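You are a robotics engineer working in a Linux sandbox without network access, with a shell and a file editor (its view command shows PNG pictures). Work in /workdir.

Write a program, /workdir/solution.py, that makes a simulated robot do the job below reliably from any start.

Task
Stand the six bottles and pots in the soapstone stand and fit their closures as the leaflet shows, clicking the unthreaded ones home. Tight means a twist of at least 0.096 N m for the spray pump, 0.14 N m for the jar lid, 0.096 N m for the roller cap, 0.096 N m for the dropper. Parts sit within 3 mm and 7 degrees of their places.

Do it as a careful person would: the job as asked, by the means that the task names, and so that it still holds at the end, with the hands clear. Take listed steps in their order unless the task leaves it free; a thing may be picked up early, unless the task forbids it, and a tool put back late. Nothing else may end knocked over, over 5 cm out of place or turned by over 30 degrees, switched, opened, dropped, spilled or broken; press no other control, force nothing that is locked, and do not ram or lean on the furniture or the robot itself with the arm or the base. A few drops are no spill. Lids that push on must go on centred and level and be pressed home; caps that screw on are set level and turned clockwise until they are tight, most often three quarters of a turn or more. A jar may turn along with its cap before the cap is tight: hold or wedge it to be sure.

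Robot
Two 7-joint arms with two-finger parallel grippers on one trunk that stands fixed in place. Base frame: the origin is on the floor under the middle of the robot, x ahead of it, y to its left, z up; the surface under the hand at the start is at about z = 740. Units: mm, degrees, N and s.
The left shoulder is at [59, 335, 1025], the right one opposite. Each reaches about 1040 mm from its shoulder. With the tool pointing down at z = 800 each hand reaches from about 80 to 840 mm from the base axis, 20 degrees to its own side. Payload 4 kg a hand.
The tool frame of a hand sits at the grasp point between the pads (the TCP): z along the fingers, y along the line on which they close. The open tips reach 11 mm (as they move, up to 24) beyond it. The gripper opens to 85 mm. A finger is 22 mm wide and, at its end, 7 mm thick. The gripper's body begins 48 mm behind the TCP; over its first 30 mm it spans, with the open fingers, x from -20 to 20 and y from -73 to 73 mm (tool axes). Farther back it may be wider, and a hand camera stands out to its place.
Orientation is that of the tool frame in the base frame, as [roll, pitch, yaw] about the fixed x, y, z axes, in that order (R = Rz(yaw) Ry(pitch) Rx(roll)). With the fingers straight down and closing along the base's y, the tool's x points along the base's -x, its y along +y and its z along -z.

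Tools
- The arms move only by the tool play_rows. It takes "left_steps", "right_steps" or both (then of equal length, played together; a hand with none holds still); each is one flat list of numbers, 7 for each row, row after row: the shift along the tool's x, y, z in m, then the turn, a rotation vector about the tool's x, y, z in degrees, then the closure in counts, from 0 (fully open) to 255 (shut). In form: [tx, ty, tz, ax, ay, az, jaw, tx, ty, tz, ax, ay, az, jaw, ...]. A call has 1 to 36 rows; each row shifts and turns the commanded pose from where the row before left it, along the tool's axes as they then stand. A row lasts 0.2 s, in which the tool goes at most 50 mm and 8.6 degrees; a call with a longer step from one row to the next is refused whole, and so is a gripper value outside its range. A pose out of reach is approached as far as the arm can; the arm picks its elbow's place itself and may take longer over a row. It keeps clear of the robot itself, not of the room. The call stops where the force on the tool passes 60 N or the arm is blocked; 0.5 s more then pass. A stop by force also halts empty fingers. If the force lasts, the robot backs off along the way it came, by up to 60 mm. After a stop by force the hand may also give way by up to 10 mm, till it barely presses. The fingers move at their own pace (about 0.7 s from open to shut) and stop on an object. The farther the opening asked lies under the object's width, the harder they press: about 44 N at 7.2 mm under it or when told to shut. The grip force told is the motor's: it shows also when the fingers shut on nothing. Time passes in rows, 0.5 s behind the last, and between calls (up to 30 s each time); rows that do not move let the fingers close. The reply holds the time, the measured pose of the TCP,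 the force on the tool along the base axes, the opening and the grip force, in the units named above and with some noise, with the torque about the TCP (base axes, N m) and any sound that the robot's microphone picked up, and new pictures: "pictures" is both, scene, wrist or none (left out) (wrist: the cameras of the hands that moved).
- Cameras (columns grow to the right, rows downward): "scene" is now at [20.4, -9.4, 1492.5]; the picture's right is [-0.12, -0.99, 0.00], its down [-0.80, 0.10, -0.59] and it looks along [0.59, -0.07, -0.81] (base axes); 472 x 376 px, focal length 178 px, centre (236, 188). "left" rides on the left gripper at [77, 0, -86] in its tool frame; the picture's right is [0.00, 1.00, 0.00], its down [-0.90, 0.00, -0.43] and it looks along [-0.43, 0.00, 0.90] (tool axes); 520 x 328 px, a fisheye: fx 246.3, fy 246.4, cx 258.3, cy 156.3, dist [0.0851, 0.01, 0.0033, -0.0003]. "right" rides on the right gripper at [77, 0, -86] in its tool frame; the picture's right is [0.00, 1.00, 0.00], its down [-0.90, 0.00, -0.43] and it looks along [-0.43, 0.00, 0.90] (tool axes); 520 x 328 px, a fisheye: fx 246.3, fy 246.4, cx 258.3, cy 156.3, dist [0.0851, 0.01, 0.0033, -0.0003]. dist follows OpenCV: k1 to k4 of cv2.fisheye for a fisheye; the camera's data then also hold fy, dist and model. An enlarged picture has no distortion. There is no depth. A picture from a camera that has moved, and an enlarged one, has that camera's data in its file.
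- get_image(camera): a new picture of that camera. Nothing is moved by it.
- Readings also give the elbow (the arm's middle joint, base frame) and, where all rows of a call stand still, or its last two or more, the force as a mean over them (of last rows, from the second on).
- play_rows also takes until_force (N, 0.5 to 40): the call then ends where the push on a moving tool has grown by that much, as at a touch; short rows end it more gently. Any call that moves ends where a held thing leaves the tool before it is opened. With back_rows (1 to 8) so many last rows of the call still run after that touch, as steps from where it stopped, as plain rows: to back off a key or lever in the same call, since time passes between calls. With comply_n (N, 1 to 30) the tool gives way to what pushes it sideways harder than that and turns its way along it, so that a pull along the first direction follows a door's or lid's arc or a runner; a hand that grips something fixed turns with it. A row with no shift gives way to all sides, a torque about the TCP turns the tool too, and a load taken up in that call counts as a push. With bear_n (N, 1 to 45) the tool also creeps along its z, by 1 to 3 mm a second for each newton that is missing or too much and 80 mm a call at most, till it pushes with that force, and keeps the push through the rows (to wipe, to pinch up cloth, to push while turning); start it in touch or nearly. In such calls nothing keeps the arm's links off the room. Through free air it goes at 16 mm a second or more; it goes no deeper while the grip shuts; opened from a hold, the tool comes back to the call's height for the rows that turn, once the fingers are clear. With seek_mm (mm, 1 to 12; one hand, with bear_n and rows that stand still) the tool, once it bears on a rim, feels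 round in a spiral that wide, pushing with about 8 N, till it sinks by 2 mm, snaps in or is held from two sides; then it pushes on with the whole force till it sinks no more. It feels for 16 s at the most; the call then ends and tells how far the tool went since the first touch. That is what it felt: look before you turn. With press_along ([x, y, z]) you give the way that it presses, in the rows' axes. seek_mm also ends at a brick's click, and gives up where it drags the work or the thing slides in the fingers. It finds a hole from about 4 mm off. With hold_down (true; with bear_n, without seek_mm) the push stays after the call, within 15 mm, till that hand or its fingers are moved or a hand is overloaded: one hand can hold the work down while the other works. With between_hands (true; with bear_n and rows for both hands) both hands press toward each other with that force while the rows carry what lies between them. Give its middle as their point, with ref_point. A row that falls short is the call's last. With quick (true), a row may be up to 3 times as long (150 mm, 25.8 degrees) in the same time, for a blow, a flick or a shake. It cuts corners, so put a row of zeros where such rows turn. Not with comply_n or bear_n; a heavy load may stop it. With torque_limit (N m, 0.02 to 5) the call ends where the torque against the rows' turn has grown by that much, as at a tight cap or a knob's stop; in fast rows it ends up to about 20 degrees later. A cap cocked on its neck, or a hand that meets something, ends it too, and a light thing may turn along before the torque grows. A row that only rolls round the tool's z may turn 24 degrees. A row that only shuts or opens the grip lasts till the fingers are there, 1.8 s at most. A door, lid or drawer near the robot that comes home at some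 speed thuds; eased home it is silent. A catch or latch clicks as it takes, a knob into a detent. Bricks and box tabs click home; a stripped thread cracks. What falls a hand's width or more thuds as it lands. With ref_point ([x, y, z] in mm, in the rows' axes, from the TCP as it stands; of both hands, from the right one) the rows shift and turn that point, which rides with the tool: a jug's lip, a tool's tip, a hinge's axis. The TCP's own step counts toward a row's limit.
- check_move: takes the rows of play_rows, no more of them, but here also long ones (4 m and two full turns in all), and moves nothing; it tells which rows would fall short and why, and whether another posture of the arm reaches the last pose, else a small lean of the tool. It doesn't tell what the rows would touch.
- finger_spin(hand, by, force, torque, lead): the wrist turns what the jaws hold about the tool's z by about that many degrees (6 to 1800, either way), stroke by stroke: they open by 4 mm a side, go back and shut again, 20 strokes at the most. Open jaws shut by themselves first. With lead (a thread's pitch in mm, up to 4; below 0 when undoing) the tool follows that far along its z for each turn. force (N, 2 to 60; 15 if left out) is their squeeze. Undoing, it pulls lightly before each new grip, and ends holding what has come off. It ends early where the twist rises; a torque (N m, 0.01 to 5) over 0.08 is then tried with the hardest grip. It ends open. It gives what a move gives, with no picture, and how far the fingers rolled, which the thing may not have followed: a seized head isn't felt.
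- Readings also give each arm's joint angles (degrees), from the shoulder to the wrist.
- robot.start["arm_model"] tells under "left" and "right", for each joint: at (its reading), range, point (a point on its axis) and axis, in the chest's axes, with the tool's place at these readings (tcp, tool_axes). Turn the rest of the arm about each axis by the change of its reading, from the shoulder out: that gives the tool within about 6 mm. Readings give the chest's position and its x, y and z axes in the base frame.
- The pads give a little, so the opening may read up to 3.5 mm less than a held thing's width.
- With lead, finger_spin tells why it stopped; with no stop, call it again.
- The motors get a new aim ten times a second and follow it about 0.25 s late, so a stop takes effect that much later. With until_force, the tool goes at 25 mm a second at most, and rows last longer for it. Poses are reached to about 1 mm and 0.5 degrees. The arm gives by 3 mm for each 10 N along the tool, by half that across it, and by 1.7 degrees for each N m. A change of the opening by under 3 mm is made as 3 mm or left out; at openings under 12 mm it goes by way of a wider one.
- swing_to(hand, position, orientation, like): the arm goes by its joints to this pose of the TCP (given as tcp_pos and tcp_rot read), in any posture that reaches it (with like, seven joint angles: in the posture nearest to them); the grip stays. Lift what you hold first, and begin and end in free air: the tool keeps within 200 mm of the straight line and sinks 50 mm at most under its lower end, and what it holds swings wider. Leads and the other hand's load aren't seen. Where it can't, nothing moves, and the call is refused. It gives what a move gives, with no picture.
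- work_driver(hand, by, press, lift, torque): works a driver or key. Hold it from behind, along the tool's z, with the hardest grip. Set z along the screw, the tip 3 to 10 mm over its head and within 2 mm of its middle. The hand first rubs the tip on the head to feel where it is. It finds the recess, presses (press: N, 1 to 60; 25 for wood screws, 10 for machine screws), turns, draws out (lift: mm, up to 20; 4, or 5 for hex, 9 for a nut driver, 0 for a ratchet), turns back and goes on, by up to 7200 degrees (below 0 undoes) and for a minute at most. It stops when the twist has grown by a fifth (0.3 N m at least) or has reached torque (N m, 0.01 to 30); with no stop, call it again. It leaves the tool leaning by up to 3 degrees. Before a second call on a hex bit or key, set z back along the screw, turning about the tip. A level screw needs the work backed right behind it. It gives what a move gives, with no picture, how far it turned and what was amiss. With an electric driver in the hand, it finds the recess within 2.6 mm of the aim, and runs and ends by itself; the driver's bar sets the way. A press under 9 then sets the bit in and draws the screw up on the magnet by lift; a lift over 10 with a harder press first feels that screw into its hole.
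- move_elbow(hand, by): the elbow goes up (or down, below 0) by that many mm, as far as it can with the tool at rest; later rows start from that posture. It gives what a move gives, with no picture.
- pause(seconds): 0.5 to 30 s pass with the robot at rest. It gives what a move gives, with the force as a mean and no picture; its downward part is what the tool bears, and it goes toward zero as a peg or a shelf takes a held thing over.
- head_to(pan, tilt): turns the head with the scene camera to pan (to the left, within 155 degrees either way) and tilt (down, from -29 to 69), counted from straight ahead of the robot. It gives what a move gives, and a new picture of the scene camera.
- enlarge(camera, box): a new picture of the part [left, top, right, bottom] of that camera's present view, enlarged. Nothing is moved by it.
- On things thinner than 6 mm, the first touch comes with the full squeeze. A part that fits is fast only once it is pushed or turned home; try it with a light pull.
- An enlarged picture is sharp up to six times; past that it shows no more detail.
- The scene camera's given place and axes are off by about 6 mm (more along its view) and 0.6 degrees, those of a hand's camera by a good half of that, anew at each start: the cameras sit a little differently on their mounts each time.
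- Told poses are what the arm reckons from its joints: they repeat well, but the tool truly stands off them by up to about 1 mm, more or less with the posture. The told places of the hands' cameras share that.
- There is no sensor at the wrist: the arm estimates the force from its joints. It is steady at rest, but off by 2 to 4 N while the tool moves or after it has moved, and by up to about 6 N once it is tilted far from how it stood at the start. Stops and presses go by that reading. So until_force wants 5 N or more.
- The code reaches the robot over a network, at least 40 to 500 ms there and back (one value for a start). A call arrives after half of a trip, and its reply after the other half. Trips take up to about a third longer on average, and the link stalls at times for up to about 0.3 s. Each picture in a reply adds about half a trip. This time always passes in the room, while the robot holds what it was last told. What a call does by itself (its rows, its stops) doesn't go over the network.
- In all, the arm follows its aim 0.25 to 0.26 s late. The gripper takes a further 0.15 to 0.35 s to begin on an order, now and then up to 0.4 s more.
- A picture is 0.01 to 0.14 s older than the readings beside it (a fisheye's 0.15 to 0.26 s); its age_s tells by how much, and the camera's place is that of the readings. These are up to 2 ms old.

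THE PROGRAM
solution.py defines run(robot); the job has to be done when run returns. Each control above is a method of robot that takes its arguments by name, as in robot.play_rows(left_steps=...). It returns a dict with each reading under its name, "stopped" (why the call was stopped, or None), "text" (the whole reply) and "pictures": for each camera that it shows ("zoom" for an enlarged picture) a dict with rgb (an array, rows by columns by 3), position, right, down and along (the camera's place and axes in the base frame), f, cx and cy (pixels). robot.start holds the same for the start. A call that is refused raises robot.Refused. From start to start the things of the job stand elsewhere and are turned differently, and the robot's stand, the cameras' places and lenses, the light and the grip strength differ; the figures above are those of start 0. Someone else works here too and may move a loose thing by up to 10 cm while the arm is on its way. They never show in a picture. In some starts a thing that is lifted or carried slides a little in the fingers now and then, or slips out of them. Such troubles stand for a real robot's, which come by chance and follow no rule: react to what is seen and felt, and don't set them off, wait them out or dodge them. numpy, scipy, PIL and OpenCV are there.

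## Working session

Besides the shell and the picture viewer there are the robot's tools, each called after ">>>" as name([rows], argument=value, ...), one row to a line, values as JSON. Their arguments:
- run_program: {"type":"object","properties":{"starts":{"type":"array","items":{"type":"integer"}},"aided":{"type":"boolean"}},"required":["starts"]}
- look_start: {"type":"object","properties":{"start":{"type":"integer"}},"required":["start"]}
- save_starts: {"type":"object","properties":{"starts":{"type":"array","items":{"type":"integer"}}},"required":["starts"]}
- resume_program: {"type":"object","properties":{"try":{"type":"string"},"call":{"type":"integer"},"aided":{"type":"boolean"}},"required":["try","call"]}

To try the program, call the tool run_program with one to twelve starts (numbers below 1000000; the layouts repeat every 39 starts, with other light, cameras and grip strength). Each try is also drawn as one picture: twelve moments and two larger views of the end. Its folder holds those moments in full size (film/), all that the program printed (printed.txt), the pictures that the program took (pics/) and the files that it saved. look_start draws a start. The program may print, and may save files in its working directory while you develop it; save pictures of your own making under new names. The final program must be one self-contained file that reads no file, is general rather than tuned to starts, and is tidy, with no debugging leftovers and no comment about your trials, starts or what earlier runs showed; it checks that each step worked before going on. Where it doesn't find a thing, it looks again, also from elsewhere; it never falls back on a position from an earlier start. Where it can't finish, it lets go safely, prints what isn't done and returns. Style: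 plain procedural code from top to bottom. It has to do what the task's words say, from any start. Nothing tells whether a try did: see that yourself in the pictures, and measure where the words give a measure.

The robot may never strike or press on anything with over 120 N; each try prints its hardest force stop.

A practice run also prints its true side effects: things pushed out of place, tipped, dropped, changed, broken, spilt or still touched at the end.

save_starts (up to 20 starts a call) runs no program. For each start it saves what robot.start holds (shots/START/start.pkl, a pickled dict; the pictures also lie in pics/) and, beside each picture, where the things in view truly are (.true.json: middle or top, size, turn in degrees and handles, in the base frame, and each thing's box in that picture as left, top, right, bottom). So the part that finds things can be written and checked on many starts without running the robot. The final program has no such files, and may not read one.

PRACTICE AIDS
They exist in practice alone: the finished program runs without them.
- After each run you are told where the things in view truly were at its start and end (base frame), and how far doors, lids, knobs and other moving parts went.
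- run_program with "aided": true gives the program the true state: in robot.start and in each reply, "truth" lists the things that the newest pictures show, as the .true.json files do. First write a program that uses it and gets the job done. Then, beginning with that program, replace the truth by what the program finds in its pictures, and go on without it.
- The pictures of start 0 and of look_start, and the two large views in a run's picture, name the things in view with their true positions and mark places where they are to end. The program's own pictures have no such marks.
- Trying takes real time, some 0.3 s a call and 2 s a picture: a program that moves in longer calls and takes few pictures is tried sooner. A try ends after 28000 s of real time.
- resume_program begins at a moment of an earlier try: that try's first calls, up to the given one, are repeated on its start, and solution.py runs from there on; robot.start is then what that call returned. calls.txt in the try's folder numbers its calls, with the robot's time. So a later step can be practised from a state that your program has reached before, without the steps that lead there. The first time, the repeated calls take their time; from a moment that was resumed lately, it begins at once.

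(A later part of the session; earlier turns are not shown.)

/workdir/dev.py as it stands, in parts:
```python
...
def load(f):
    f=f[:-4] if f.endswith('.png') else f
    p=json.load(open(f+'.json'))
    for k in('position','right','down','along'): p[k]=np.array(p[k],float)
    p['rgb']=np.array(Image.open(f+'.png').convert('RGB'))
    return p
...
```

>>> run_program(starts=[1053,1054,1055,1057,1060,1064,1068,1072,1075,1079,1087,1090])

```text
start 1053: the program ran to its end; ended at 2575 s after 1390 calls; force stops 0; side effects: none; picture: runs/054_start1053/film.png
truly, at the start (base frame, mm): soapstone stand middle [531.0, -63.0, 751.0], turned -3.0 degrees; rose water bottle middle [810.0, 201.0, 758.0], turned 101.0 degrees; roller bottle middle [411.0, 208.0, 753.0], turned 146.0 degrees; almond oil bottle middle [736.0, -512.0, 784.0], turned -90.0 degrees; cream jar middle [586.0, 332.0, 766.0], turned -44.0 degrees; kohl pot middle [653.0, -353.0, 770.0], turned -108.0 degrees; powder shaker middle [497.0, -544.0, 781.0], turned 42.0 degrees; inner disc middle [630.0, 140.0, 757.0], turned 76.0 degrees; spray pump middle [658.0, 337.0, 752.0], turned -75.0 degrees; spray nozzle middle [557.0, 127.0, 757.0], turned -4.0 degrees; spray cap middle [567.0, 75.0, 763.0], turned 165.0 degrees; jar lid middle [711.0, -145.0, 752.0], turned 129.0 degrees; roller ball insert middle [474.0, 271.0, 758.0], turned -108.0 degrees; roller cap middle [472.0, 102.0, 762.0], turned 174.0 degrees; dropper middle [607.0, -616.0, 753.0], turned 106.0 degrees; sifter middle [446.0, -478.0, 747.0], turned -147.0 degrees
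truly, at the end (base frame, mm): soapstone stand middle [531.0, -63.0, 751.0], turned -3.0 degrees; rose water bottle middle [451.0, -22.0, 793.0], turned -3.0 degrees; roller bottle middle [533.0, -26.0, 786.0], turned -4.0 degrees; almond oil bottle middle [615.0, -31.0, 784.0], turned -4.0 degrees; cream jar middle [447.0, -90.0, 767.0], turned 177.0 degrees; kohl pot middle [529.0, -93.0, 770.0], turned -3.0 degrees; powder shaker middle [611.0, -98.0, 781.0], turned -3.0 degrees; inner disc middle [448.0, -90.0, 787.0], turned 10.0 degrees; spray pump middle [451.0, -22.0, 808.0], turned 103.0 degrees; spray nozzle middle [451.0, -22.0, 855.0], turned -20.0 degrees; spray cap middle [451.0, -22.0, 853.0], turned 162.0 degrees; jar lid middle [447.0, -90.0, 787.0], turned 67.0 degrees; roller ball insert middle [533.0, -26.0, 826.0], turned -45.0 degrees; roller cap middle [533.0, -26.0, 826.0], turned -49.0 degrees; dropper middle [615.0, -31.0, 804.0], turned -169.0 degrees; sifter middle [611.0, -98.0, 813.0], turned -165.0 degrees
All parts are in place.

start 1054: the program ran to its end; ended at 3255 s after 1533 calls; force stops 0; side effects: none; picture: runs/054_start1054/film.png
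truly, at the start (base frame, mm): soapstone stand middle [589.0, -124.0, 751.0], turned -91.0 degrees; rose water bottle middle [819.0, 129.0, 760.0], turned 72.0 degrees; roller bottle middle [441.0, 295.0, 776.0], turned 134.0 degrees; almond oil bottle middle [695.0, -530.0, 784.0], turned 150.0 degrees; cream jar middle [578.0, 296.0, 767.0], turned 115.0 degrees; kohl pot middle [784.0, -377.0, 763.0], turned -31.0 degrees; powder shaker middle [487.0, -586.0, 769.0], turned 146.0 degrees; inner disc middle [655.0, 169.0, 757.0], turned -167.0 degrees; spray pump middle [700.0, 277.0, 762.0], turned -103.0 degrees; spray nozzle middle [555.0, 157.0, 757.0], turned -104.0 degrees; spray cap middle [716.0, -80.0, 753.0], turned 8.0 degrees; jar lid middle [709.0, 71.0, 762.0], turned 122.0 degrees; roller ball insert middle [508.0, 300.0, 758.0], turned 15.0 degrees; roller cap middle [366.0, 213.0, 752.0], turned 176.0 degrees; dropper middle [592.0, -537.0, 763.0], turned -37.0 degrees; sifter middle [453.0, -483.0, 752.0], turned 83.0 degrees
truly, at the end (base frame, mm): soapstone stand middle [589.0, -124.0, 751.0], turned -91.0 degrees; rose water bottle middle [628.0, -44.0, 793.0], turned -90.0 degrees; roller bottle middle [626.0, -125.0, 786.0], turned -92.0 degrees; almond oil bottle middle [624.0, -207.0, 784.0], turned -91.0 degrees; cream jar middle [560.0, -41.0, 767.0], turned 88.0 degrees; kohl pot middle [559.0, -123.0, 770.0], turned -92.0 degrees; powder shaker middle [557.0, -206.0, 781.0], turned -91.0 degrees; inner disc middle [560.0, -41.0, 787.0], turned 178.0 degrees; spray pump middle [628.0, -44.0, 808.0], turned 90.0 degrees; spray nozzle middle [628.0, -44.0, 855.0], turned -91.0 degrees; spray cap middle [628.0, -44.0, 853.0],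 turned 7.0 degrees; jar lid middle [560.0, -41.0, 787.0], turned -44.0 degrees; roller ball insert middle [626.0, -125.0, 826.0], turned -67.0 degrees; roller cap middle [626.0, -125.0, 826.0], turned -35.0 degrees; dropper middle [624.0, -207.0, 804.0], turned -69.0 degrees; shaker cap middle [557.0, -206.0, 814.0], turned -173.0 degrees
All parts are in place.

start 1055: the program ran to its end; ended at 3018 s after 1382 calls; force stops 0; side effects: none; picture: runs/054_start1055/film.png
truly, at the start (base frame, mm): soapstone stand middle [543.0, -121.0, 751.0], turned 154.0 degrees; rose water bottle middle [713.0, 283.0, 793.0], turned -90.0 degrees; roller bottle middle [439.0, 299.0, 776.0], turned 175.0 degrees; almond oil bottle middle [665.0, -543.0, 784.0], turned -172.0 degrees; cream jar middle [631.0, 296.0, 767.0], turned 151.0 degrees; kohl pot middle [702.0, -374.0, 770.0], turned -91.0 degrees; powder shaker middle [512.0, -421.0, 781.0], turned 110.0 degrees; inner disc middle [643.0, 141.0, 757.0], turned 48.0 degrees; spray pump middle [554.0, 229.0, 762.0], turned -126.0 degrees; spray nozzle middle [757.0, 157.0, 757.0], turned 37.0 degrees; spray cap middle [682.0, 66.0, 763.0], turned 163.0 degrees; jar lid middle [615.0, 59.0, 762.0], turned -148.0 degrees; roller ball insert middle [441.0, 157.0, 748.0], turned 105.0 degrees; roller cap middle [420.0, 94.0, 752.0], turned -157.0 degrees; dropper middle [671.0, -487.0, 762.0], turned -24.0 degrees; sifter middle [414.0, -500.0, 747.0], turned 140.0 degrees
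truly, at the end (base frame, mm): soapstone stand middle [543.0, -121.0, 751.0], turned 154.0 degrees; rose water bottle middle [600.0, -191.0, 793.0], turned 153.0 degrees; roller bottle middle [527.0, -155.0, 786.0], turned 154.0 degrees; almond oil bottle middle [452.0, -117.0, 784.0], turned 154.0 degrees; cream jar middle [630.0, -129.0, 767.0], turned -116.0 degrees; kohl pot middle [556.0, -92.0, 770.0], turned 154.0 degrees; powder shaker middle [483.0, -57.0, 781.0], turned 153.0 degrees; inner disc middle [631.0, -129.0, 787.0], turned 50.0 degrees; spray pump middle [600.0, -191.0, 808.0], turned 113.0 degrees; spray nozzle middle [600.0, -191.0, 855.0], turned 11.0 degrees; spray cap middle [600.0, -191.0, 853.0], turned 168.0 degrees; jar lid middle [630.0, -129.0, 787.0], turned 95.0 degrees; roller ball insert middle [527.0, -155.0, 826.0], turned -4.0 degrees; roller cap middle [527.0, -155.0, 826.0], turned 93.0 degrees; dropper middle [452.0, -117.0, 804.0], turned -80.0 degrees; sifter middle [483.0, -57.0, 813.0], turned -81.0 degrees
Setback: the roller ball insert is not where it was.
All parts are in place.

start 1057: the program ran to its end; ended at 2918 s after 1417 calls; force stops 0; side effects: none; picture: runs/054_start1057/film.png
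truly, at the start (base frame, mm): soapstone stand middle [580.0, -101.0, 751.0], turned -89.0 degrees; rose water bottle middle [816.0, 201.0, 758.0], turned 84.0 degrees; roller bottle middle [432.0, 318.0, 776.0], turned -19.0 degrees; almond oil bottle middle [599.0, -604.0, 756.0], turned -100.0 degrees; cream jar middle [603.0, 194.0, 767.0], turned 138.0 degrees; kohl pot middle [761.0, -408.0, 770.0], turned -91.0 degrees; powder shaker middle [438.0, -417.0, 771.0], turned 32.0 degrees; inner disc middle [685.0, 202.0, 757.0], turned -10.0 degrees; spray pump middle [765.0, 268.0, 762.0], turned -57.0 degrees; spray nozzle middle [591.0, 361.0, 747.0], turned -64.0 degrees; spray cap middle [707.0, -8.0, 753.0], turned 39.0 degrees; jar lid middle [650.0, 104.0, 762.0], turned -176.0 degrees; roller ball insert middle [435.0, 262.0, 748.0], turned -64.0 degrees; roller cap middle [420.0, 193.0, 752.0], turned 176.0 degrees; dropper middle [683.0, -468.0, 763.0], turned -63.0 degrees; sifter middle [539.0, -417.0, 757.0], turned -94.0 degrees
truly, at the end (base frame, mm): soapstone stand middle [579.0, -101.0, 751.0], turned -89.0 degrees; rose water bottle middle [616.0, -18.0, 793.0], turned -89.0 degrees; roller bottle middle [616.0, -100.0, 786.0], turned -89.0 degrees; almond oil bottle middle [617.0, -182.0, 784.0], turned -89.0 degrees; cream jar middle [547.0, -20.0, 767.0], turned -179.0 degrees; kohl pot middle [549.0, -101.0, 770.0], turned -88.0 degrees; powder shaker middle [550.0, -183.0, 781.0], turned -90.0 degrees; inner disc middle [547.0, -20.0, 787.0], turned -85.0 degrees; spray pump middle [616.0, -18.0, 808.0], turned 106.0 degrees; spray nozzle middle [616.0, -18.0, 855.0], turned 164.0 degrees; spray cap middle [616.0, -18.0, 853.0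], turned 25.0 degrees; jar lid middle [547.0, -20.0, 787.0], turned 80.0 degrees; roller ball insert middle [616.0, -100.0, 826.0], turned 158.0 degrees; roller cap middle [616.0, -100.0, 826.0], turned 62.0 degrees; dropper middle [617.0, -182.0, 804.0], turned -83.0 degrees; sifter middle [550.0, -183.0, 813.0], turned -33.0 degrees
All parts are in place.

start 1060: the program ran to its end; ended at 2638 s after 1299 calls; force stops 0; side effects: none; picture: runs/054_start1060/film.png
truly, at the start (base frame, mm): soapstone stand middle [577.0, -106.0, 751.0], turned -88.0 degrees; rose water bottle middle [827.0, 275.0, 758.0], turned 11.0 degrees; roller bottle middle [420.0, 175.0, 776.0], turned -1.0 degrees; almond oil bottle middle [593.0, -455.0, 784.0], turned 76.0 degrees; cream jar middle [600.0, 311.0, 767.0], turned 31.0 degrees; kohl pot middle [651.0, -354.0, 770.0], turned 75.0 degrees; powder shaker middle [480.0, -541.0, 781.0], turned -12.0 degrees; inner disc middle [570.0, 236.0, 757.0], turned 136.0 degrees; spray pump middle [701.0, 287.0, 762.0], turned -15.0 degrees; spray nozzle middle [740.0, 181.0, 757.0], turned -55.0 degrees; spray cap middle [693.0, -189.0, 753.0], turned 136.0 degrees; jar lid middle [587.0, 86.0, 762.0], turned 163.0 degrees; roller ball insert middle [510.0, 141.0, 758.0], turned -121.0 degrees; roller cap middle [468.0, 116.0, 762.0], turned -15.0 degrees; dropper middle [570.0, -504.0, 763.0], turned 87.0 degrees; sifter middle [421.0, -441.0, 747.0], turned 146.0 degrees
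truly, at the end (base frame, mm): soapstone stand middle [577.0, -106.0, 751.0], turned -88.0 degrees; rose water bottle middle [611.0, -22.0, 793.0], turned -88.0 degrees; roller bottle middle [614.0, -104.0, 786.0], turned -87.0 degrees; almond oil bottle middle [617.0, -186.0, 784.0], turned -86.0 degrees; cream jar middle [542.0, -26.0, 767.0], turned 3.0 degrees; kohl pot middle [547.0, -108.0, 770.0], turned -87.0 degrees; powder shaker middle [550.0, -190.0, 781.0], turned -88.0 degrees; inner disc middle [542.0, -26.0, 787.0], turned 93.0 degrees; spray pump middle [611.0, -22.0, 808.0], turned 62.0 degrees; spray nozzle middle [611.0, -22.0, 855.0], turned -83.0 degrees; spray cap middle [611.0, -22.0, 853.0], turned 153.0 degrees; jar lid middle [542.0, -26.0, 787.0], turned 107.0 degrees; roller ball insert middle [614.0, -104.0, 826.0], turned -59.0 degrees; roller cap middle [614.0, -104.0, 826.0], turned 64.0 degrees; dropper middle [617.0, -186.0, 804.0], turned -94.0 degrees; sifter middle [550.0, -190.0, 813.0], turned 163.0 degrees
All parts are in place.

start 1064: the program ran to its end; ended at 3470 s after 1770 calls; force stops 1, the hardest at 60 N; side effects: none; picture: runs/054_start1064/film.png
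truly, at the start (base frame, mm): soapstone stand middle [518.0, -144.0, 751.0], turned -159.0 degrees; rose water bottle middle [711.0, 314.0, 793.0], turned 79.0 degrees; roller bottle middle [446.0, 270.0, 776.0], turned 120.0 degrees; almond oil bottle middle [728.0, -594.0, 756.0], turned 86.0 degrees; cream jar middle [558.0, 113.0, 767.0], turned 27.0 degrees; kohl pot middle [733.0, -372.0, 770.0], turned -5.0 degrees; powder shaker middle [411.0, -418.0, 761.0], turned 0.0 degrees; inner disc middle [581.0, 279.0, 757.0], turned 139.0 degrees; spray pump middle [685.0, 259.0, 762.0], turned -1.0 degrees; spray nozzle middle [772.0, 141.0, 747.0], turned -71.0 degrees; spray cap middle [629.0, 86.0, 763.0], turned 125.0 degrees; jar lid middle [715.0, -68.0, 752.0], turned -100.0 degrees; roller ball insert middle [435.0, 89.0, 748.0], turned 156.0 degrees; roller cap middle [425.0, 157.0, 752.0], turned 161.0 degrees; dropper middle [675.0, -501.0, 762.0], turned 0.0 degrees; sifter middle [432.0, -526.0, 747.0], turned 78.0 degrees
truly, at the end (base frame, mm): soapstone stand middle [519.0, -144.0, 751.0], turned -159.0 degrees; rose water bottle middle [608.0, -150.0, 793.0], turned -160.0 degrees; roller bottle middle [532.0, -178.0, 786.0], turned -159.0 degrees; almond oil bottle middle [456.0, -208.0, 784.0], turned -159.0 degrees; cream jar middle [585.0, -86.0, 767.0], turned 22.0 degrees; kohl pot middle [507.0, -115.0, 770.0], turned -159.0 degrees; powder shaker middle [430.0, -144.0, 781.0], turned -159.0 degrees; inner disc middle [585.0, -85.0, 787.0], turned 96.0 degrees; spray pump middle [608.0, -150.0, 808.0], turned 80.0 degrees; spray nozzle middle [608.0, -150.0, 855.0], turned -95.0 degrees; spray cap middle [608.0, -150.0, 853.0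], turned 87.0 degrees; jar lid middle [585.0, -86.0, 787.0], turned 147.0 degrees; roller ball insert middle [532.0, -178.0, 826.0], turned 67.0 degrees; roller cap middle [532.0, -178.0, 826.0], turned 96.0 degrees; dropper middle [456.0, -208.0, 804.0], turned 75.0 degrees; sifter middle [430.0, -144.0, 813.0], turned -141.0 degrees
Setback: the roller ball insert is not where it was.
Setback: the right hand did not get there: stopped in row 2 (right hand): the held thing left the tool; the commanded pose is now the measured one.
Setback: the left hand did not get there: stopped in row 6 (left hand): the held thing left the tool; the commanded pose is now the measured one.
All parts are in place.

start 1068: the program ran to its end; ended at 2878 s after 1336 calls; force stops 0; side effects: none; picture: runs/054_start1068/film.png
truly, at the start (base frame, mm): soapstone stand middle [522.0, -101.0, 751.0], turned 162.0 degrees; rose water bottle middle [676.0, 305.0, 793.0], turned -33.0 degrees; roller bottle middle [441.0, 229.0, 776.0], turned -22.0 degrees; almond oil bottle middle [575.0, -479.0, 784.0], turned -27.0 degrees; cream jar middle [639.0, 190.0, 767.0], turned 1.0 degrees; kohl pot middle [645.0, -432.0, 770.0], turned 174.0 degrees; powder shaker middle [510.0, -540.0, 781.0], turned 79.0 degrees; inner disc middle [766.0, 285.0, 755.0], turned -64.0 degrees; spray pump middle [571.0, 218.0, 762.0], turned 104.0 degrees; spray nozzle middle [674.0, 255.0, 757.0], turned -53.0 degrees; spray cap middle [727.0, -45.0, 753.0], turned 100.0 degrees; jar lid middle [739.0, -170.0, 752.0], turned 116.0 degrees; roller ball insert middle [516.0, 354.0, 748.0], turned 72.0 degrees; roller cap middle [474.0, 275.0, 762.0], turned 180.0 degrees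; dropper middle [565.0, -397.0, 763.0], turned -114.0 degrees; sifter middle [456.0, -455.0, 753.0], turned -99.0 degrees
truly, at the end (base frame, mm): soapstone stand middle [522.0, -101.0, 751.0], turned 162.0 degrees; rose water bottle middle [589.0, -162.0, 793.0], turned 162.0 degrees; roller bottle middle [510.0, -137.0, 786.0], turned 161.0 degrees; almond oil bottle middle [432.0, -110.0, 784.0], turned 163.0 degrees; cream jar middle [610.0, -98.0, 767.0], turned 72.0 degrees; kohl pot middle [532.0, -72.0, 770.0], turned 161.0 degrees; powder shaker middle [453.0, -45.0, 781.0], turned 162.0 degrees; inner disc middle [610.0, -98.0, 787.0], turned -107.0 degrees; spray pump middle [589.0, -162.0, 808.0], turned 162.0 degrees; spray nozzle middle [589.0, -162.0, 855.0], turned -131.0 degrees; spray cap middle [589.0, -162.0, 853.0], turned 54.0 degrees; jar lid middle [610.0, -98.0, 787.0], turned 7.0 degrees; roller ball insert middle [510.0, -137.0, 826.0], turned -172.0 degrees; roller cap middle [510.0, -137.0, 826.0], turned 100.0 degrees; dropper middle [432.0, -110.0, 804.0], turned -83.0 degrees; sifter middle [453.0, -45.0, 813.0], turned 46.0 degrees
All parts are in place.

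start 1072: the program ran to its end; ended at 2907 s after 1384 calls; force stops 0; side effects: none; picture: runs/054_start1072/film.png
truly, at the start (base frame, mm): soapstone stand middle [671.0, -120.0, 751.0], turned -103.0 degrees; rose water bottle middle [690.0, 306.0, 793.0], turned -67.0 degrees; roller bottle middle [487.0, 298.0, 786.0], turned 54.0 degrees; almond oil bottle middle [754.0, -450.0, 784.0], turned -107.0 degrees; cream jar middle [597.0, 246.0, 767.0], turned 179.0 degrees; kohl pot middle [646.0, -433.0, 770.0], turned -16.0 degrees; powder shaker middle [547.0, -370.0, 781.0], turned 132.0 degrees; inner disc middle [768.0, 188.0, 754.0], turned -77.0 degrees; spray pump middle [580.0, 322.0, 762.0], turned 39.0 degrees; spray nozzle middle [710.0, 182.0, 757.0], turned 32.0 degrees; spray cap middle [706.0, 35.0, 753.0], turned 0.0 degrees; jar lid middle [613.0, 100.0, 762.0], turned -90.0 degrees; roller ball insert middle [539.0, 160.0, 758.0], turned 92.0 degrees; roller cap middle [417.0, 202.0, 752.0], turned -152.0 degrees; dropper middle [662.0, -493.0, 762.0], turned -137.0 degrees; sifter middle [419.0, -418.0, 747.0], turned 135.0 degrees
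truly, at the end (base frame, mm): soapstone stand middle [671.0, -120.0, 751.0], turned -103.0 degrees; rose water bottle middle [726.0, -48.0, 793.0], turned -103.0 degrees; roller bottle middle [707.0, -128.0, 786.0], turned -104.0 degrees; almond oil bottle middle [689.0, -209.0, 784.0], turned -101.0 degrees; cream jar middle [659.0, -33.0, 767.0], turned 167.0 degrees; kohl pot middle [641.0, -113.0, 770.0], turned -103.0 degrees; powder shaker middle [623.0, -193.0, 781.0], turned -102.0 degrees; inner disc middle [659.0, -33.0, 787.0], turned -93.0 degrees; spray pump middle [726.0, -48.0, 808.0], turned 123.0 degrees; spray nozzle middle [726.0, -48.0, 855.0], turned -71.0 degrees; spray cap middle [726.0, -48.0, 853.0], turned 176.0 degrees; jar lid middle [659.0, -33.0, 787.0], turned -178.0 degrees; roller ball insert middle [707.0, -128.0, 826.0], turned 176.0 degrees; roller cap middle [707.0, -128.0, 826.0], turned 152.0 degrees; dropper middle [689.0, -209.0, 804.0], turned -126.0 degrees; shaker cap middle [623.0, -193.0, 814.0], turned -162.0 degrees
All parts are in place.

start 1075: the program ran to its end; ended at 3236 s after 1673 calls; force stops 0; side effects: none; picture: runs/054_start1075/film.png
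truly, at the start (base frame, mm): soapstone stand middle [514.0, -68.0, 751.0], turned 6.0 degrees; rose water bottle middle [758.0, 238.0, 793.0], turned 88.0 degrees; roller bottle middle [476.0, 113.0, 786.0], turned 101.0 degrees; almond oil bottle middle [769.0, -603.0, 756.0], turned 137.0 degrees; cream jar middle [606.0, 117.0, 767.0], turned -133.0 degrees; kohl pot middle [581.0, -396.0, 770.0], turned -29.0 degrees; powder shaker middle [470.0, -505.0, 781.0], turned 87.0 degrees; inner disc middle [590.0, 192.0, 757.0], turned 165.0 degrees; spray pump middle [650.0, 250.0, 762.0], turned 1.0 degrees; spray nozzle middle [696.0, 308.0, 757.0], turned -56.0 degrees; spray cap middle [686.0, -161.0, 753.0], turned 151.0 degrees; jar lid middle [712.0, -61.0, 752.0], turned 55.0 degrees; roller ball insert middle [450.0, 219.0, 748.0], turned 33.0 degrees; roller cap middle [434.0, 307.0, 755.0], turned -179.0 degrees; dropper middle [731.0, -441.0, 762.0], turned -111.0 degrees; sifter middle [459.0, -448.0, 755.0], turned -177.0 degrees
truly, at the end (base frame, mm): soapstone stand middle [514.0, -68.0, 751.0], turned 6.0 degrees; rose water bottle middle [429.0, -40.0, 793.0], turned 7.0 degrees; roller bottle middle [510.0, -31.0, 786.0], turned 6.0 degrees; almond oil bottle middle [592.0, -23.0, 784.0], turned 7.0 degrees; cream jar middle [435.0, -108.0, 767.0], turned -174.0 degrees; kohl pot middle [518.0, -99.0, 770.0], turned 6.0 degrees; powder shaker middle [599.0, -90.0, 781.0], turned 6.0 degrees; inner disc middle [435.0, -108.0, 787.0], turned 125.0 degrees; spray pump middle [429.0, -40.0, 808.0], turned 35.0 degrees; spray nozzle middle [429.0, -40.0, 855.0], turned -95.0 degrees; spray cap middle [429.0, -40.0, 853.0], turned 171.0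 degrees; jar lid middle [435.0, -108.0, 787.0], turned -39.0 degrees; roller ball insert middle [510.0, -31.0, 826.0], turned -124.0 degrees; roller cap middle [510.0, -31.0, 826.0], turned 27.0 degrees; dropper middle [592.0, -23.0, 804.0], turned -90.0 degrees; sifter middle [599.0, -90.0, 813.0], turned -52.0 degrees
Setback: the almond oil bottle is not where it was.
All parts are in place.

start 1079: the program ran to its end; ended at 2379 s after 1363 calls; force stops 0; side effects: none; picture: runs/054_start1079/film.png
truly, at the start (base frame, mm): soapstone stand middle [549.0, -91.0, 751.0], turned 89.0 degrees; rose water bottle middle [756.0, 301.0, 793.0], turned 44.0 degrees; roller bottle middle [526.0, 253.0, 786.0], turned 8.0 degrees; almond oil bottle middle [670.0, -511.0, 784.0], turned -82.0 degrees; cream jar middle [601.0, 265.0, 767.0], turned -151.0 degrees; kohl pot middle [684.0, -373.0, 770.0], turned -153.0 degrees; powder shaker middle [439.0, -433.0, 775.0], turned 13.0 degrees; inner disc middle [598.0, 176.0, 757.0], turned 146.0 degrees; spray pump middle [566.0, 388.0, 753.0], turned -92.0 degrees; spray nozzle middle [678.0, 141.0, 757.0], turned -164.0 degrees; spray cap middle [590.0, 107.0, 763.0], turned -101.0 degrees; jar lid middle [691.0, -23.0, 752.0], turned 23.0 degrees; roller ball insert middle [427.0, 146.0, 748.0], turned 57.0 degrees; roller cap middle [483.0, 172.0, 762.0], turned -48.0 degrees; dropper middle [574.0, -403.0, 762.0], turned -106.0 degrees; sifter middle [428.0, -535.0, 747.0], turned 78.0 degrees
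truly, at the end (base frame, mm): soapstone stand middle [549.0, -91.0, 751.0], turned 89.0 degrees; rose water bottle middle [510.0, -172.0, 793.0], turned 89.0 degrees; roller bottle middle [512.0, -90.0, 786.0], turned 90.0 degrees; almond oil bottle middle [514.0, -8.0, 784.0], turned 89.0 degrees; cream jar middle [578.0, -174.0, 767.0], turned 180.0 degrees; kohl pot middle [580.0, -92.0, 770.0], turned 88.0 degrees; powder shaker middle [583.0, -9.0, 781.0], turned 89.0 degrees; inner disc middle [578.0, -174.0, 787.0], turned 70.0 degrees; spray pump middle [510.0, -172.0, 808.0], turned -78.0 degrees; spray nozzle middle [510.0, -172.0, 855.0], turned 90.0 degrees; spray cap middle [510.0, -172.0, 853.0], turned -147.0 degrees; jar lid middle [578.0, -174.0, 787.0], turned -98.0 degrees; roller ball insert middle [512.0, -90.0, 826.0], turned 129.0 degrees; roller cap middle [512.0, -90.0, 826.0], turned 77.0 degrees; dropper middle [514.0, -8.0, 804.0], turned -79.0 degrees; sifter middle [583.0, -9.0, 813.0], turned 167.0 degrees
Setback: the shaker cap is not where it was.
All parts are in place.

start 1087: the program ran to its end; ended at 2962 s after 1604 calls; force stops 0; side effects: none; picture: runs/054_start1087/film.png
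truly, at the start (base frame, mm): soapstone stand middle [574.0, -95.0, 751.0], turned -8.0 degrees; rose water bottle middle [804.0, 190.0, 758.0], turned 17.0 degrees; roller bottle middle [554.0, 370.0, 753.0], turned -64.0 degrees; almond oil bottle middle [563.0, -508.0, 784.0], turned -86.0 degrees; cream jar middle [674.0, 328.0, 765.0], turned 88.0 degrees; kohl pot middle [665.0, -378.0, 770.0], turned 36.0 degrees; powder shaker middle [435.0, -502.0, 771.0], turned -78.0 degrees; inner disc middle [648.0, 188.0, 757.0], turned 124.0 degrees; spray pump middle [627.0, 248.0, 762.0], turned -78.0 degrees; spray nozzle middle [599.0, 170.0, 757.0], turned -94.0 degrees; spray cap middle [738.0, -6.0, 753.0], turned -176.0 degrees; jar lid middle [571.0, 82.0, 762.0], turned 56.0 degrees; roller ball insert middle [419.0, 315.0, 748.0], turned 65.0 degrees; roller cap middle [464.0, 203.0, 762.0], turned 63.0 degrees; dropper middle [615.0, -461.0, 763.0], turned 159.0 degrees; sifter middle [471.0, -415.0, 757.0], turned -74.0 degrees
truly, at the end (base frame, mm): soapstone stand middle [574.0, -95.0, 751.0], turned -8.0 degrees; rose water bottle middle [498.0, -47.0, 793.0], turned -9.0 degrees; roller bottle middle [579.0, -59.0, 786.0], turned -8.0 degrees; almond oil bottle middle [660.0, -70.0, 784.0], turned -8.0 degrees; cream jar middle [488.0, -115.0, 767.0], turned 173.0 degrees; kohl pot middle [570.0, -126.0, 770.0], turned -8.0 degrees; powder shaker middle [651.0, -137.0, 781.0], turned -9.0 degrees; inner disc middle [489.0, -114.0, 787.0], turned 56.0 degrees; spray pump middle [498.0, -47.0, 808.0], turned 81.0 degrees; spray nozzle middle [498.0, -47.0, 855.0], turned -88.0 degrees; spray cap middle [498.0, -47.0, 853.0], turned -125.0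 degrees; jar lid middle [488.0, -115.0, 787.0], turned -42.0 degrees; roller ball insert middle [579.0, -59.0, 826.0], turned -51.0 degrees; roller cap middle [579.0, -59.0, 826.0], turned 5.0 degrees; dropper middle [660.0, -70.0, 804.0], turned -75.0 degrees; sifter middle [651.0, -137.0, 813.0], turned 7.0 degrees
All parts are in place.

start 1090: the program ran to its end; ended at 2581 s after 1225 calls; force stops 0; side effects: none; picture: runs/054_start1090/film.png
truly, at the start (base frame, mm): soapstone stand middle [579.0, -117.0, 751.0], turned 33.0 degrees; rose water bottle middle [741.0, 281.0, 793.0], turned -155.0 degrees; roller bottle middle [440.0, 180.0, 776.0], turned 77.0 degrees; almond oil bottle middle [663.0, -500.0, 784.0], turned -78.0 degrees; cream jar middle [626.0, 306.0, 767.0], turned 39.0 degrees; kohl pot middle [595.0, -344.0, 770.0], turned -42.0 degrees; powder shaker middle [490.0, -592.0, 770.0], turned -108.0 degrees; inner disc middle [590.0, 175.0, 757.0], turned 19.0 degrees; spray pump middle [673.0, 157.0, 762.0], turned -29.0 degrees; spray nozzle middle [685.0, 338.0, 747.0], turned 53.0 degrees; spray cap middle [753.0, 84.0, 763.0], turned -54.0 degrees; jar lid middle [649.0, 86.0, 762.0], turned -170.0 degrees; roller ball insert middle [500.0, 145.0, 758.0], turned -112.0 degrees; roller cap middle [418.0, 279.0, 752.0], turned 13.0 degrees; dropper middle [718.0, -498.0, 762.0], turned -29.0 degrees; sifter middle [406.0, -433.0, 747.0], turned -142.0 degrees
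truly, at the end (base frame, mm): soapstone stand middle [579.0, -117.0, 751.0], turned 33.0 degrees; rose water bottle middle [490.0, -130.0, 793.0], turned 32.0 degrees; roller bottle middle [559.0, -86.0, 786.0], turned 31.0 degrees; almond oil bottle middle [628.0, -42.0, 784.0], turned 32.0 degrees; cream jar middle [526.0, -188.0, 767.0], turned 33.0 degrees; kohl pot middle [596.0, -143.0, 770.0], turned 32.0 degrees; powder shaker middle [665.0, -99.0, 781.0], turned 32.0 degrees; inner disc middle [526.0, -188.0, 787.0], turned -7.0 degrees; spray pump middle [490.0, -130.0, 808.0], turned 47.0 degrees; spray nozzle middle [490.0, -130.0, 855.0], turned -94.0 degrees; spray cap middle [490.0, -130.0, 853.0], turned -7.0 degrees; jar lid middle [526.0, -188.0, 787.0], turned 73.0 degrees; roller ball insert middle [559.0, -86.0, 826.0], turned -64.0 degrees; roller cap middle [559.0, -86.0, 826.0], turned 92.0 degrees; dropper middle [628.0, -42.0, 804.0], turned -68.0 degrees; sifter middle [665.0, -99.0, 813.0], turned -19.0 degrees
All parts are in place.
```

```bash
cd /workdir; cmp solution.py final_c.py && cmp solution.py runs/054_start1064/solution.py && echo same; ls runs/054_start1064; cat runs/054_start1064/printed.txt; awk 'NF>4' runs/054_start1064/calls.txt | cut -c1-200 | head -5; grep -n -i "60 N\|left the tool\|thud" runs/054_start1064/calls.txt | cut -c1-200 | head; python3 - <<'E'
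import glob,json,numpy as np
from PIL import Image,ImageDraw
ims=[]
for d in sorted(glob.glob('runs/054_*')):
    F=sorted(glob.glob(d+'/pics/*.png'),key=lambda f:int(f.split('/')[-1].split('_')[0]))
    ims.append((d[-4:],F))
K={'1053':(529,-93),'1054':(559,-123),'1055':(556,-92),'1057':(549,-101),'1060':(547,-108),'1064':(507,-115),'1068':(532,-72),'1072':(641,-113),'1075':(518,-99),'1079':(580,-92),'1087':(570,-126),'1090':(596,-143)}
S=215;out=Image.new('RGB',(6*S,4*S))
for i,(n,F) in enumerate(ims):
    pick=None
    for f in F[::-1]:
        j=json.load(open(f[:-4]+'.json'));j=j.get('camera',j) if isinstance(j.get('camera'),dict) else j
        p=np.array([*K[n],795.])-j['position'];z=p@j['along'];w,h=Image.open(f).size
        u,v=j['f']*(p@j['right'])/z+j['cx'],j['f']*(p@j['down'])/z+j['cy']
        if abs(u/w-.5)<.15 and abs(v/h-.5)<.15 and z<260: pick=f;break
    for k,f in enumerate((pick,F[-1])):
        im=Image.open(f).convert('RGB').resize((S,S));ImageDraw.Draw(im).text((3,3),n+' '+f.split('/')[-1][:4],fill=(255,255,0))
        out.paste(im,((i%3*2+k)*S,i//3*S))
out.save('/tmp/end.png')
E
```

```text
same
calls.txt
film
film.png
pics
printed.txt
solution.py
Setback: the roller ball insert is not where it was.
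Setback: the right hand did not get there: stopped in row 2 (right hand): the held thing left the tool; the commanded pose is now the measured one.
Setback: the left hand did not get there: stopped in row 6 (left hand): the held thing left the tool; the commanded pose is now the measured one.
All parts are in place.
```

View /tmp/end.png

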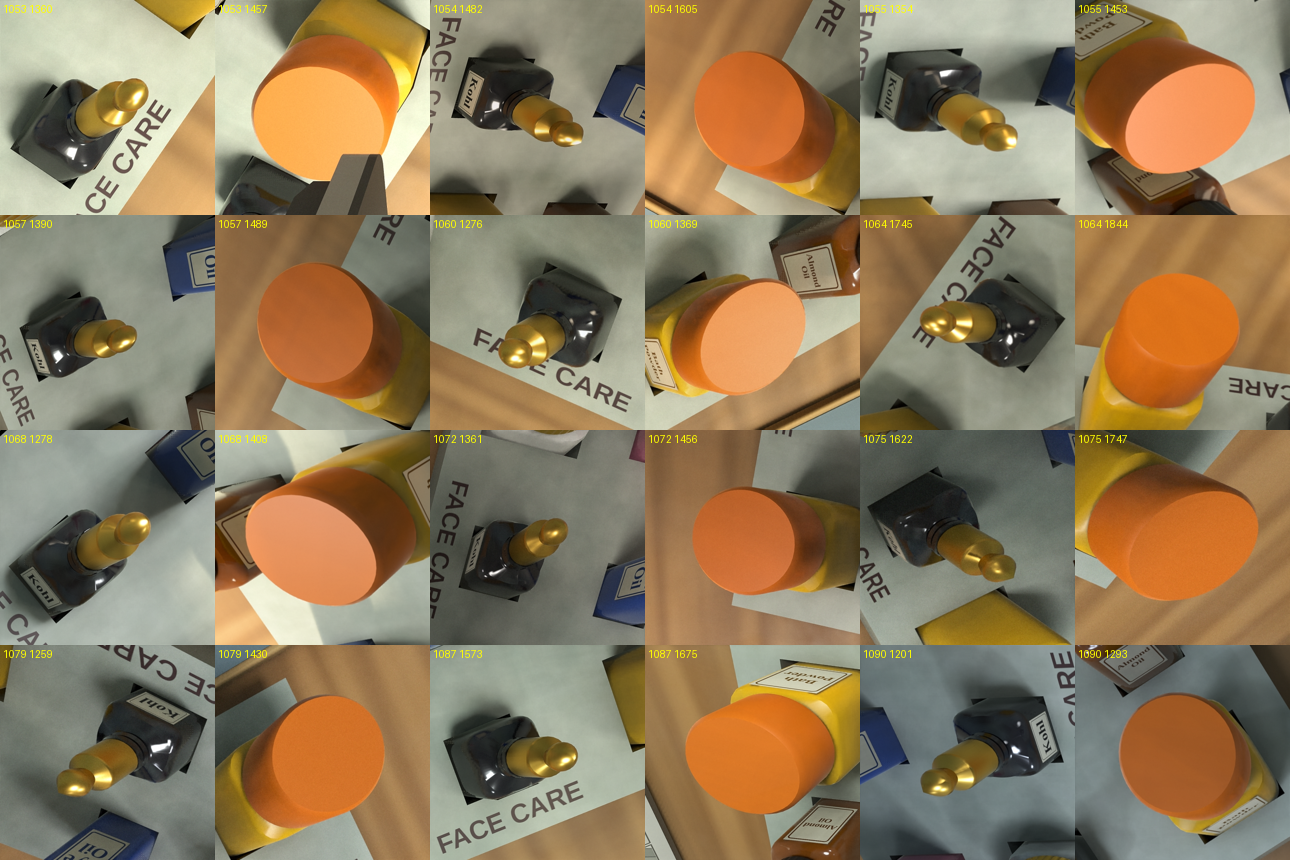

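View /workdir/runs/054_start1064/film.png

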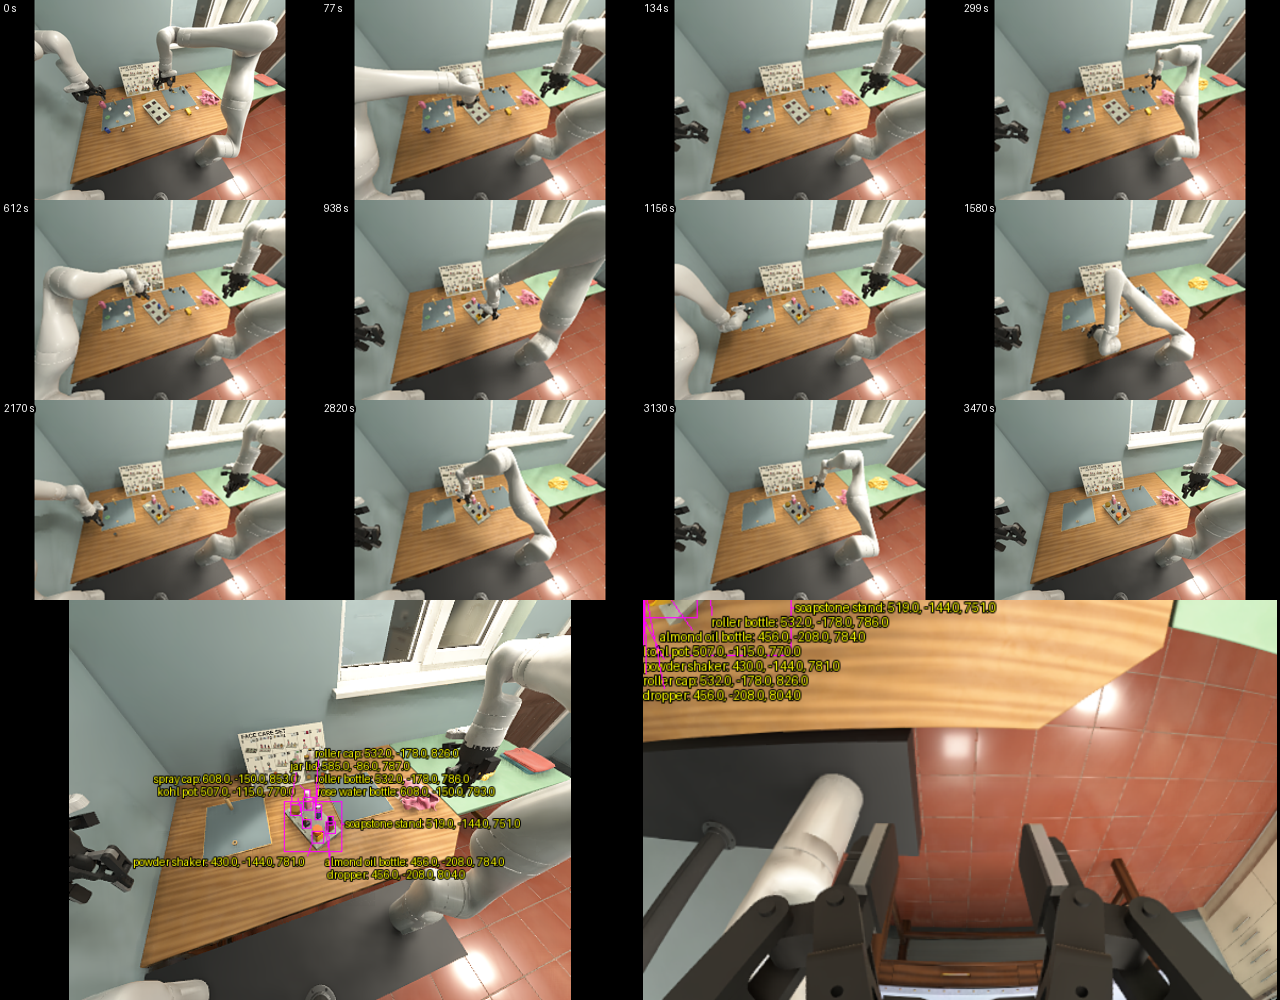

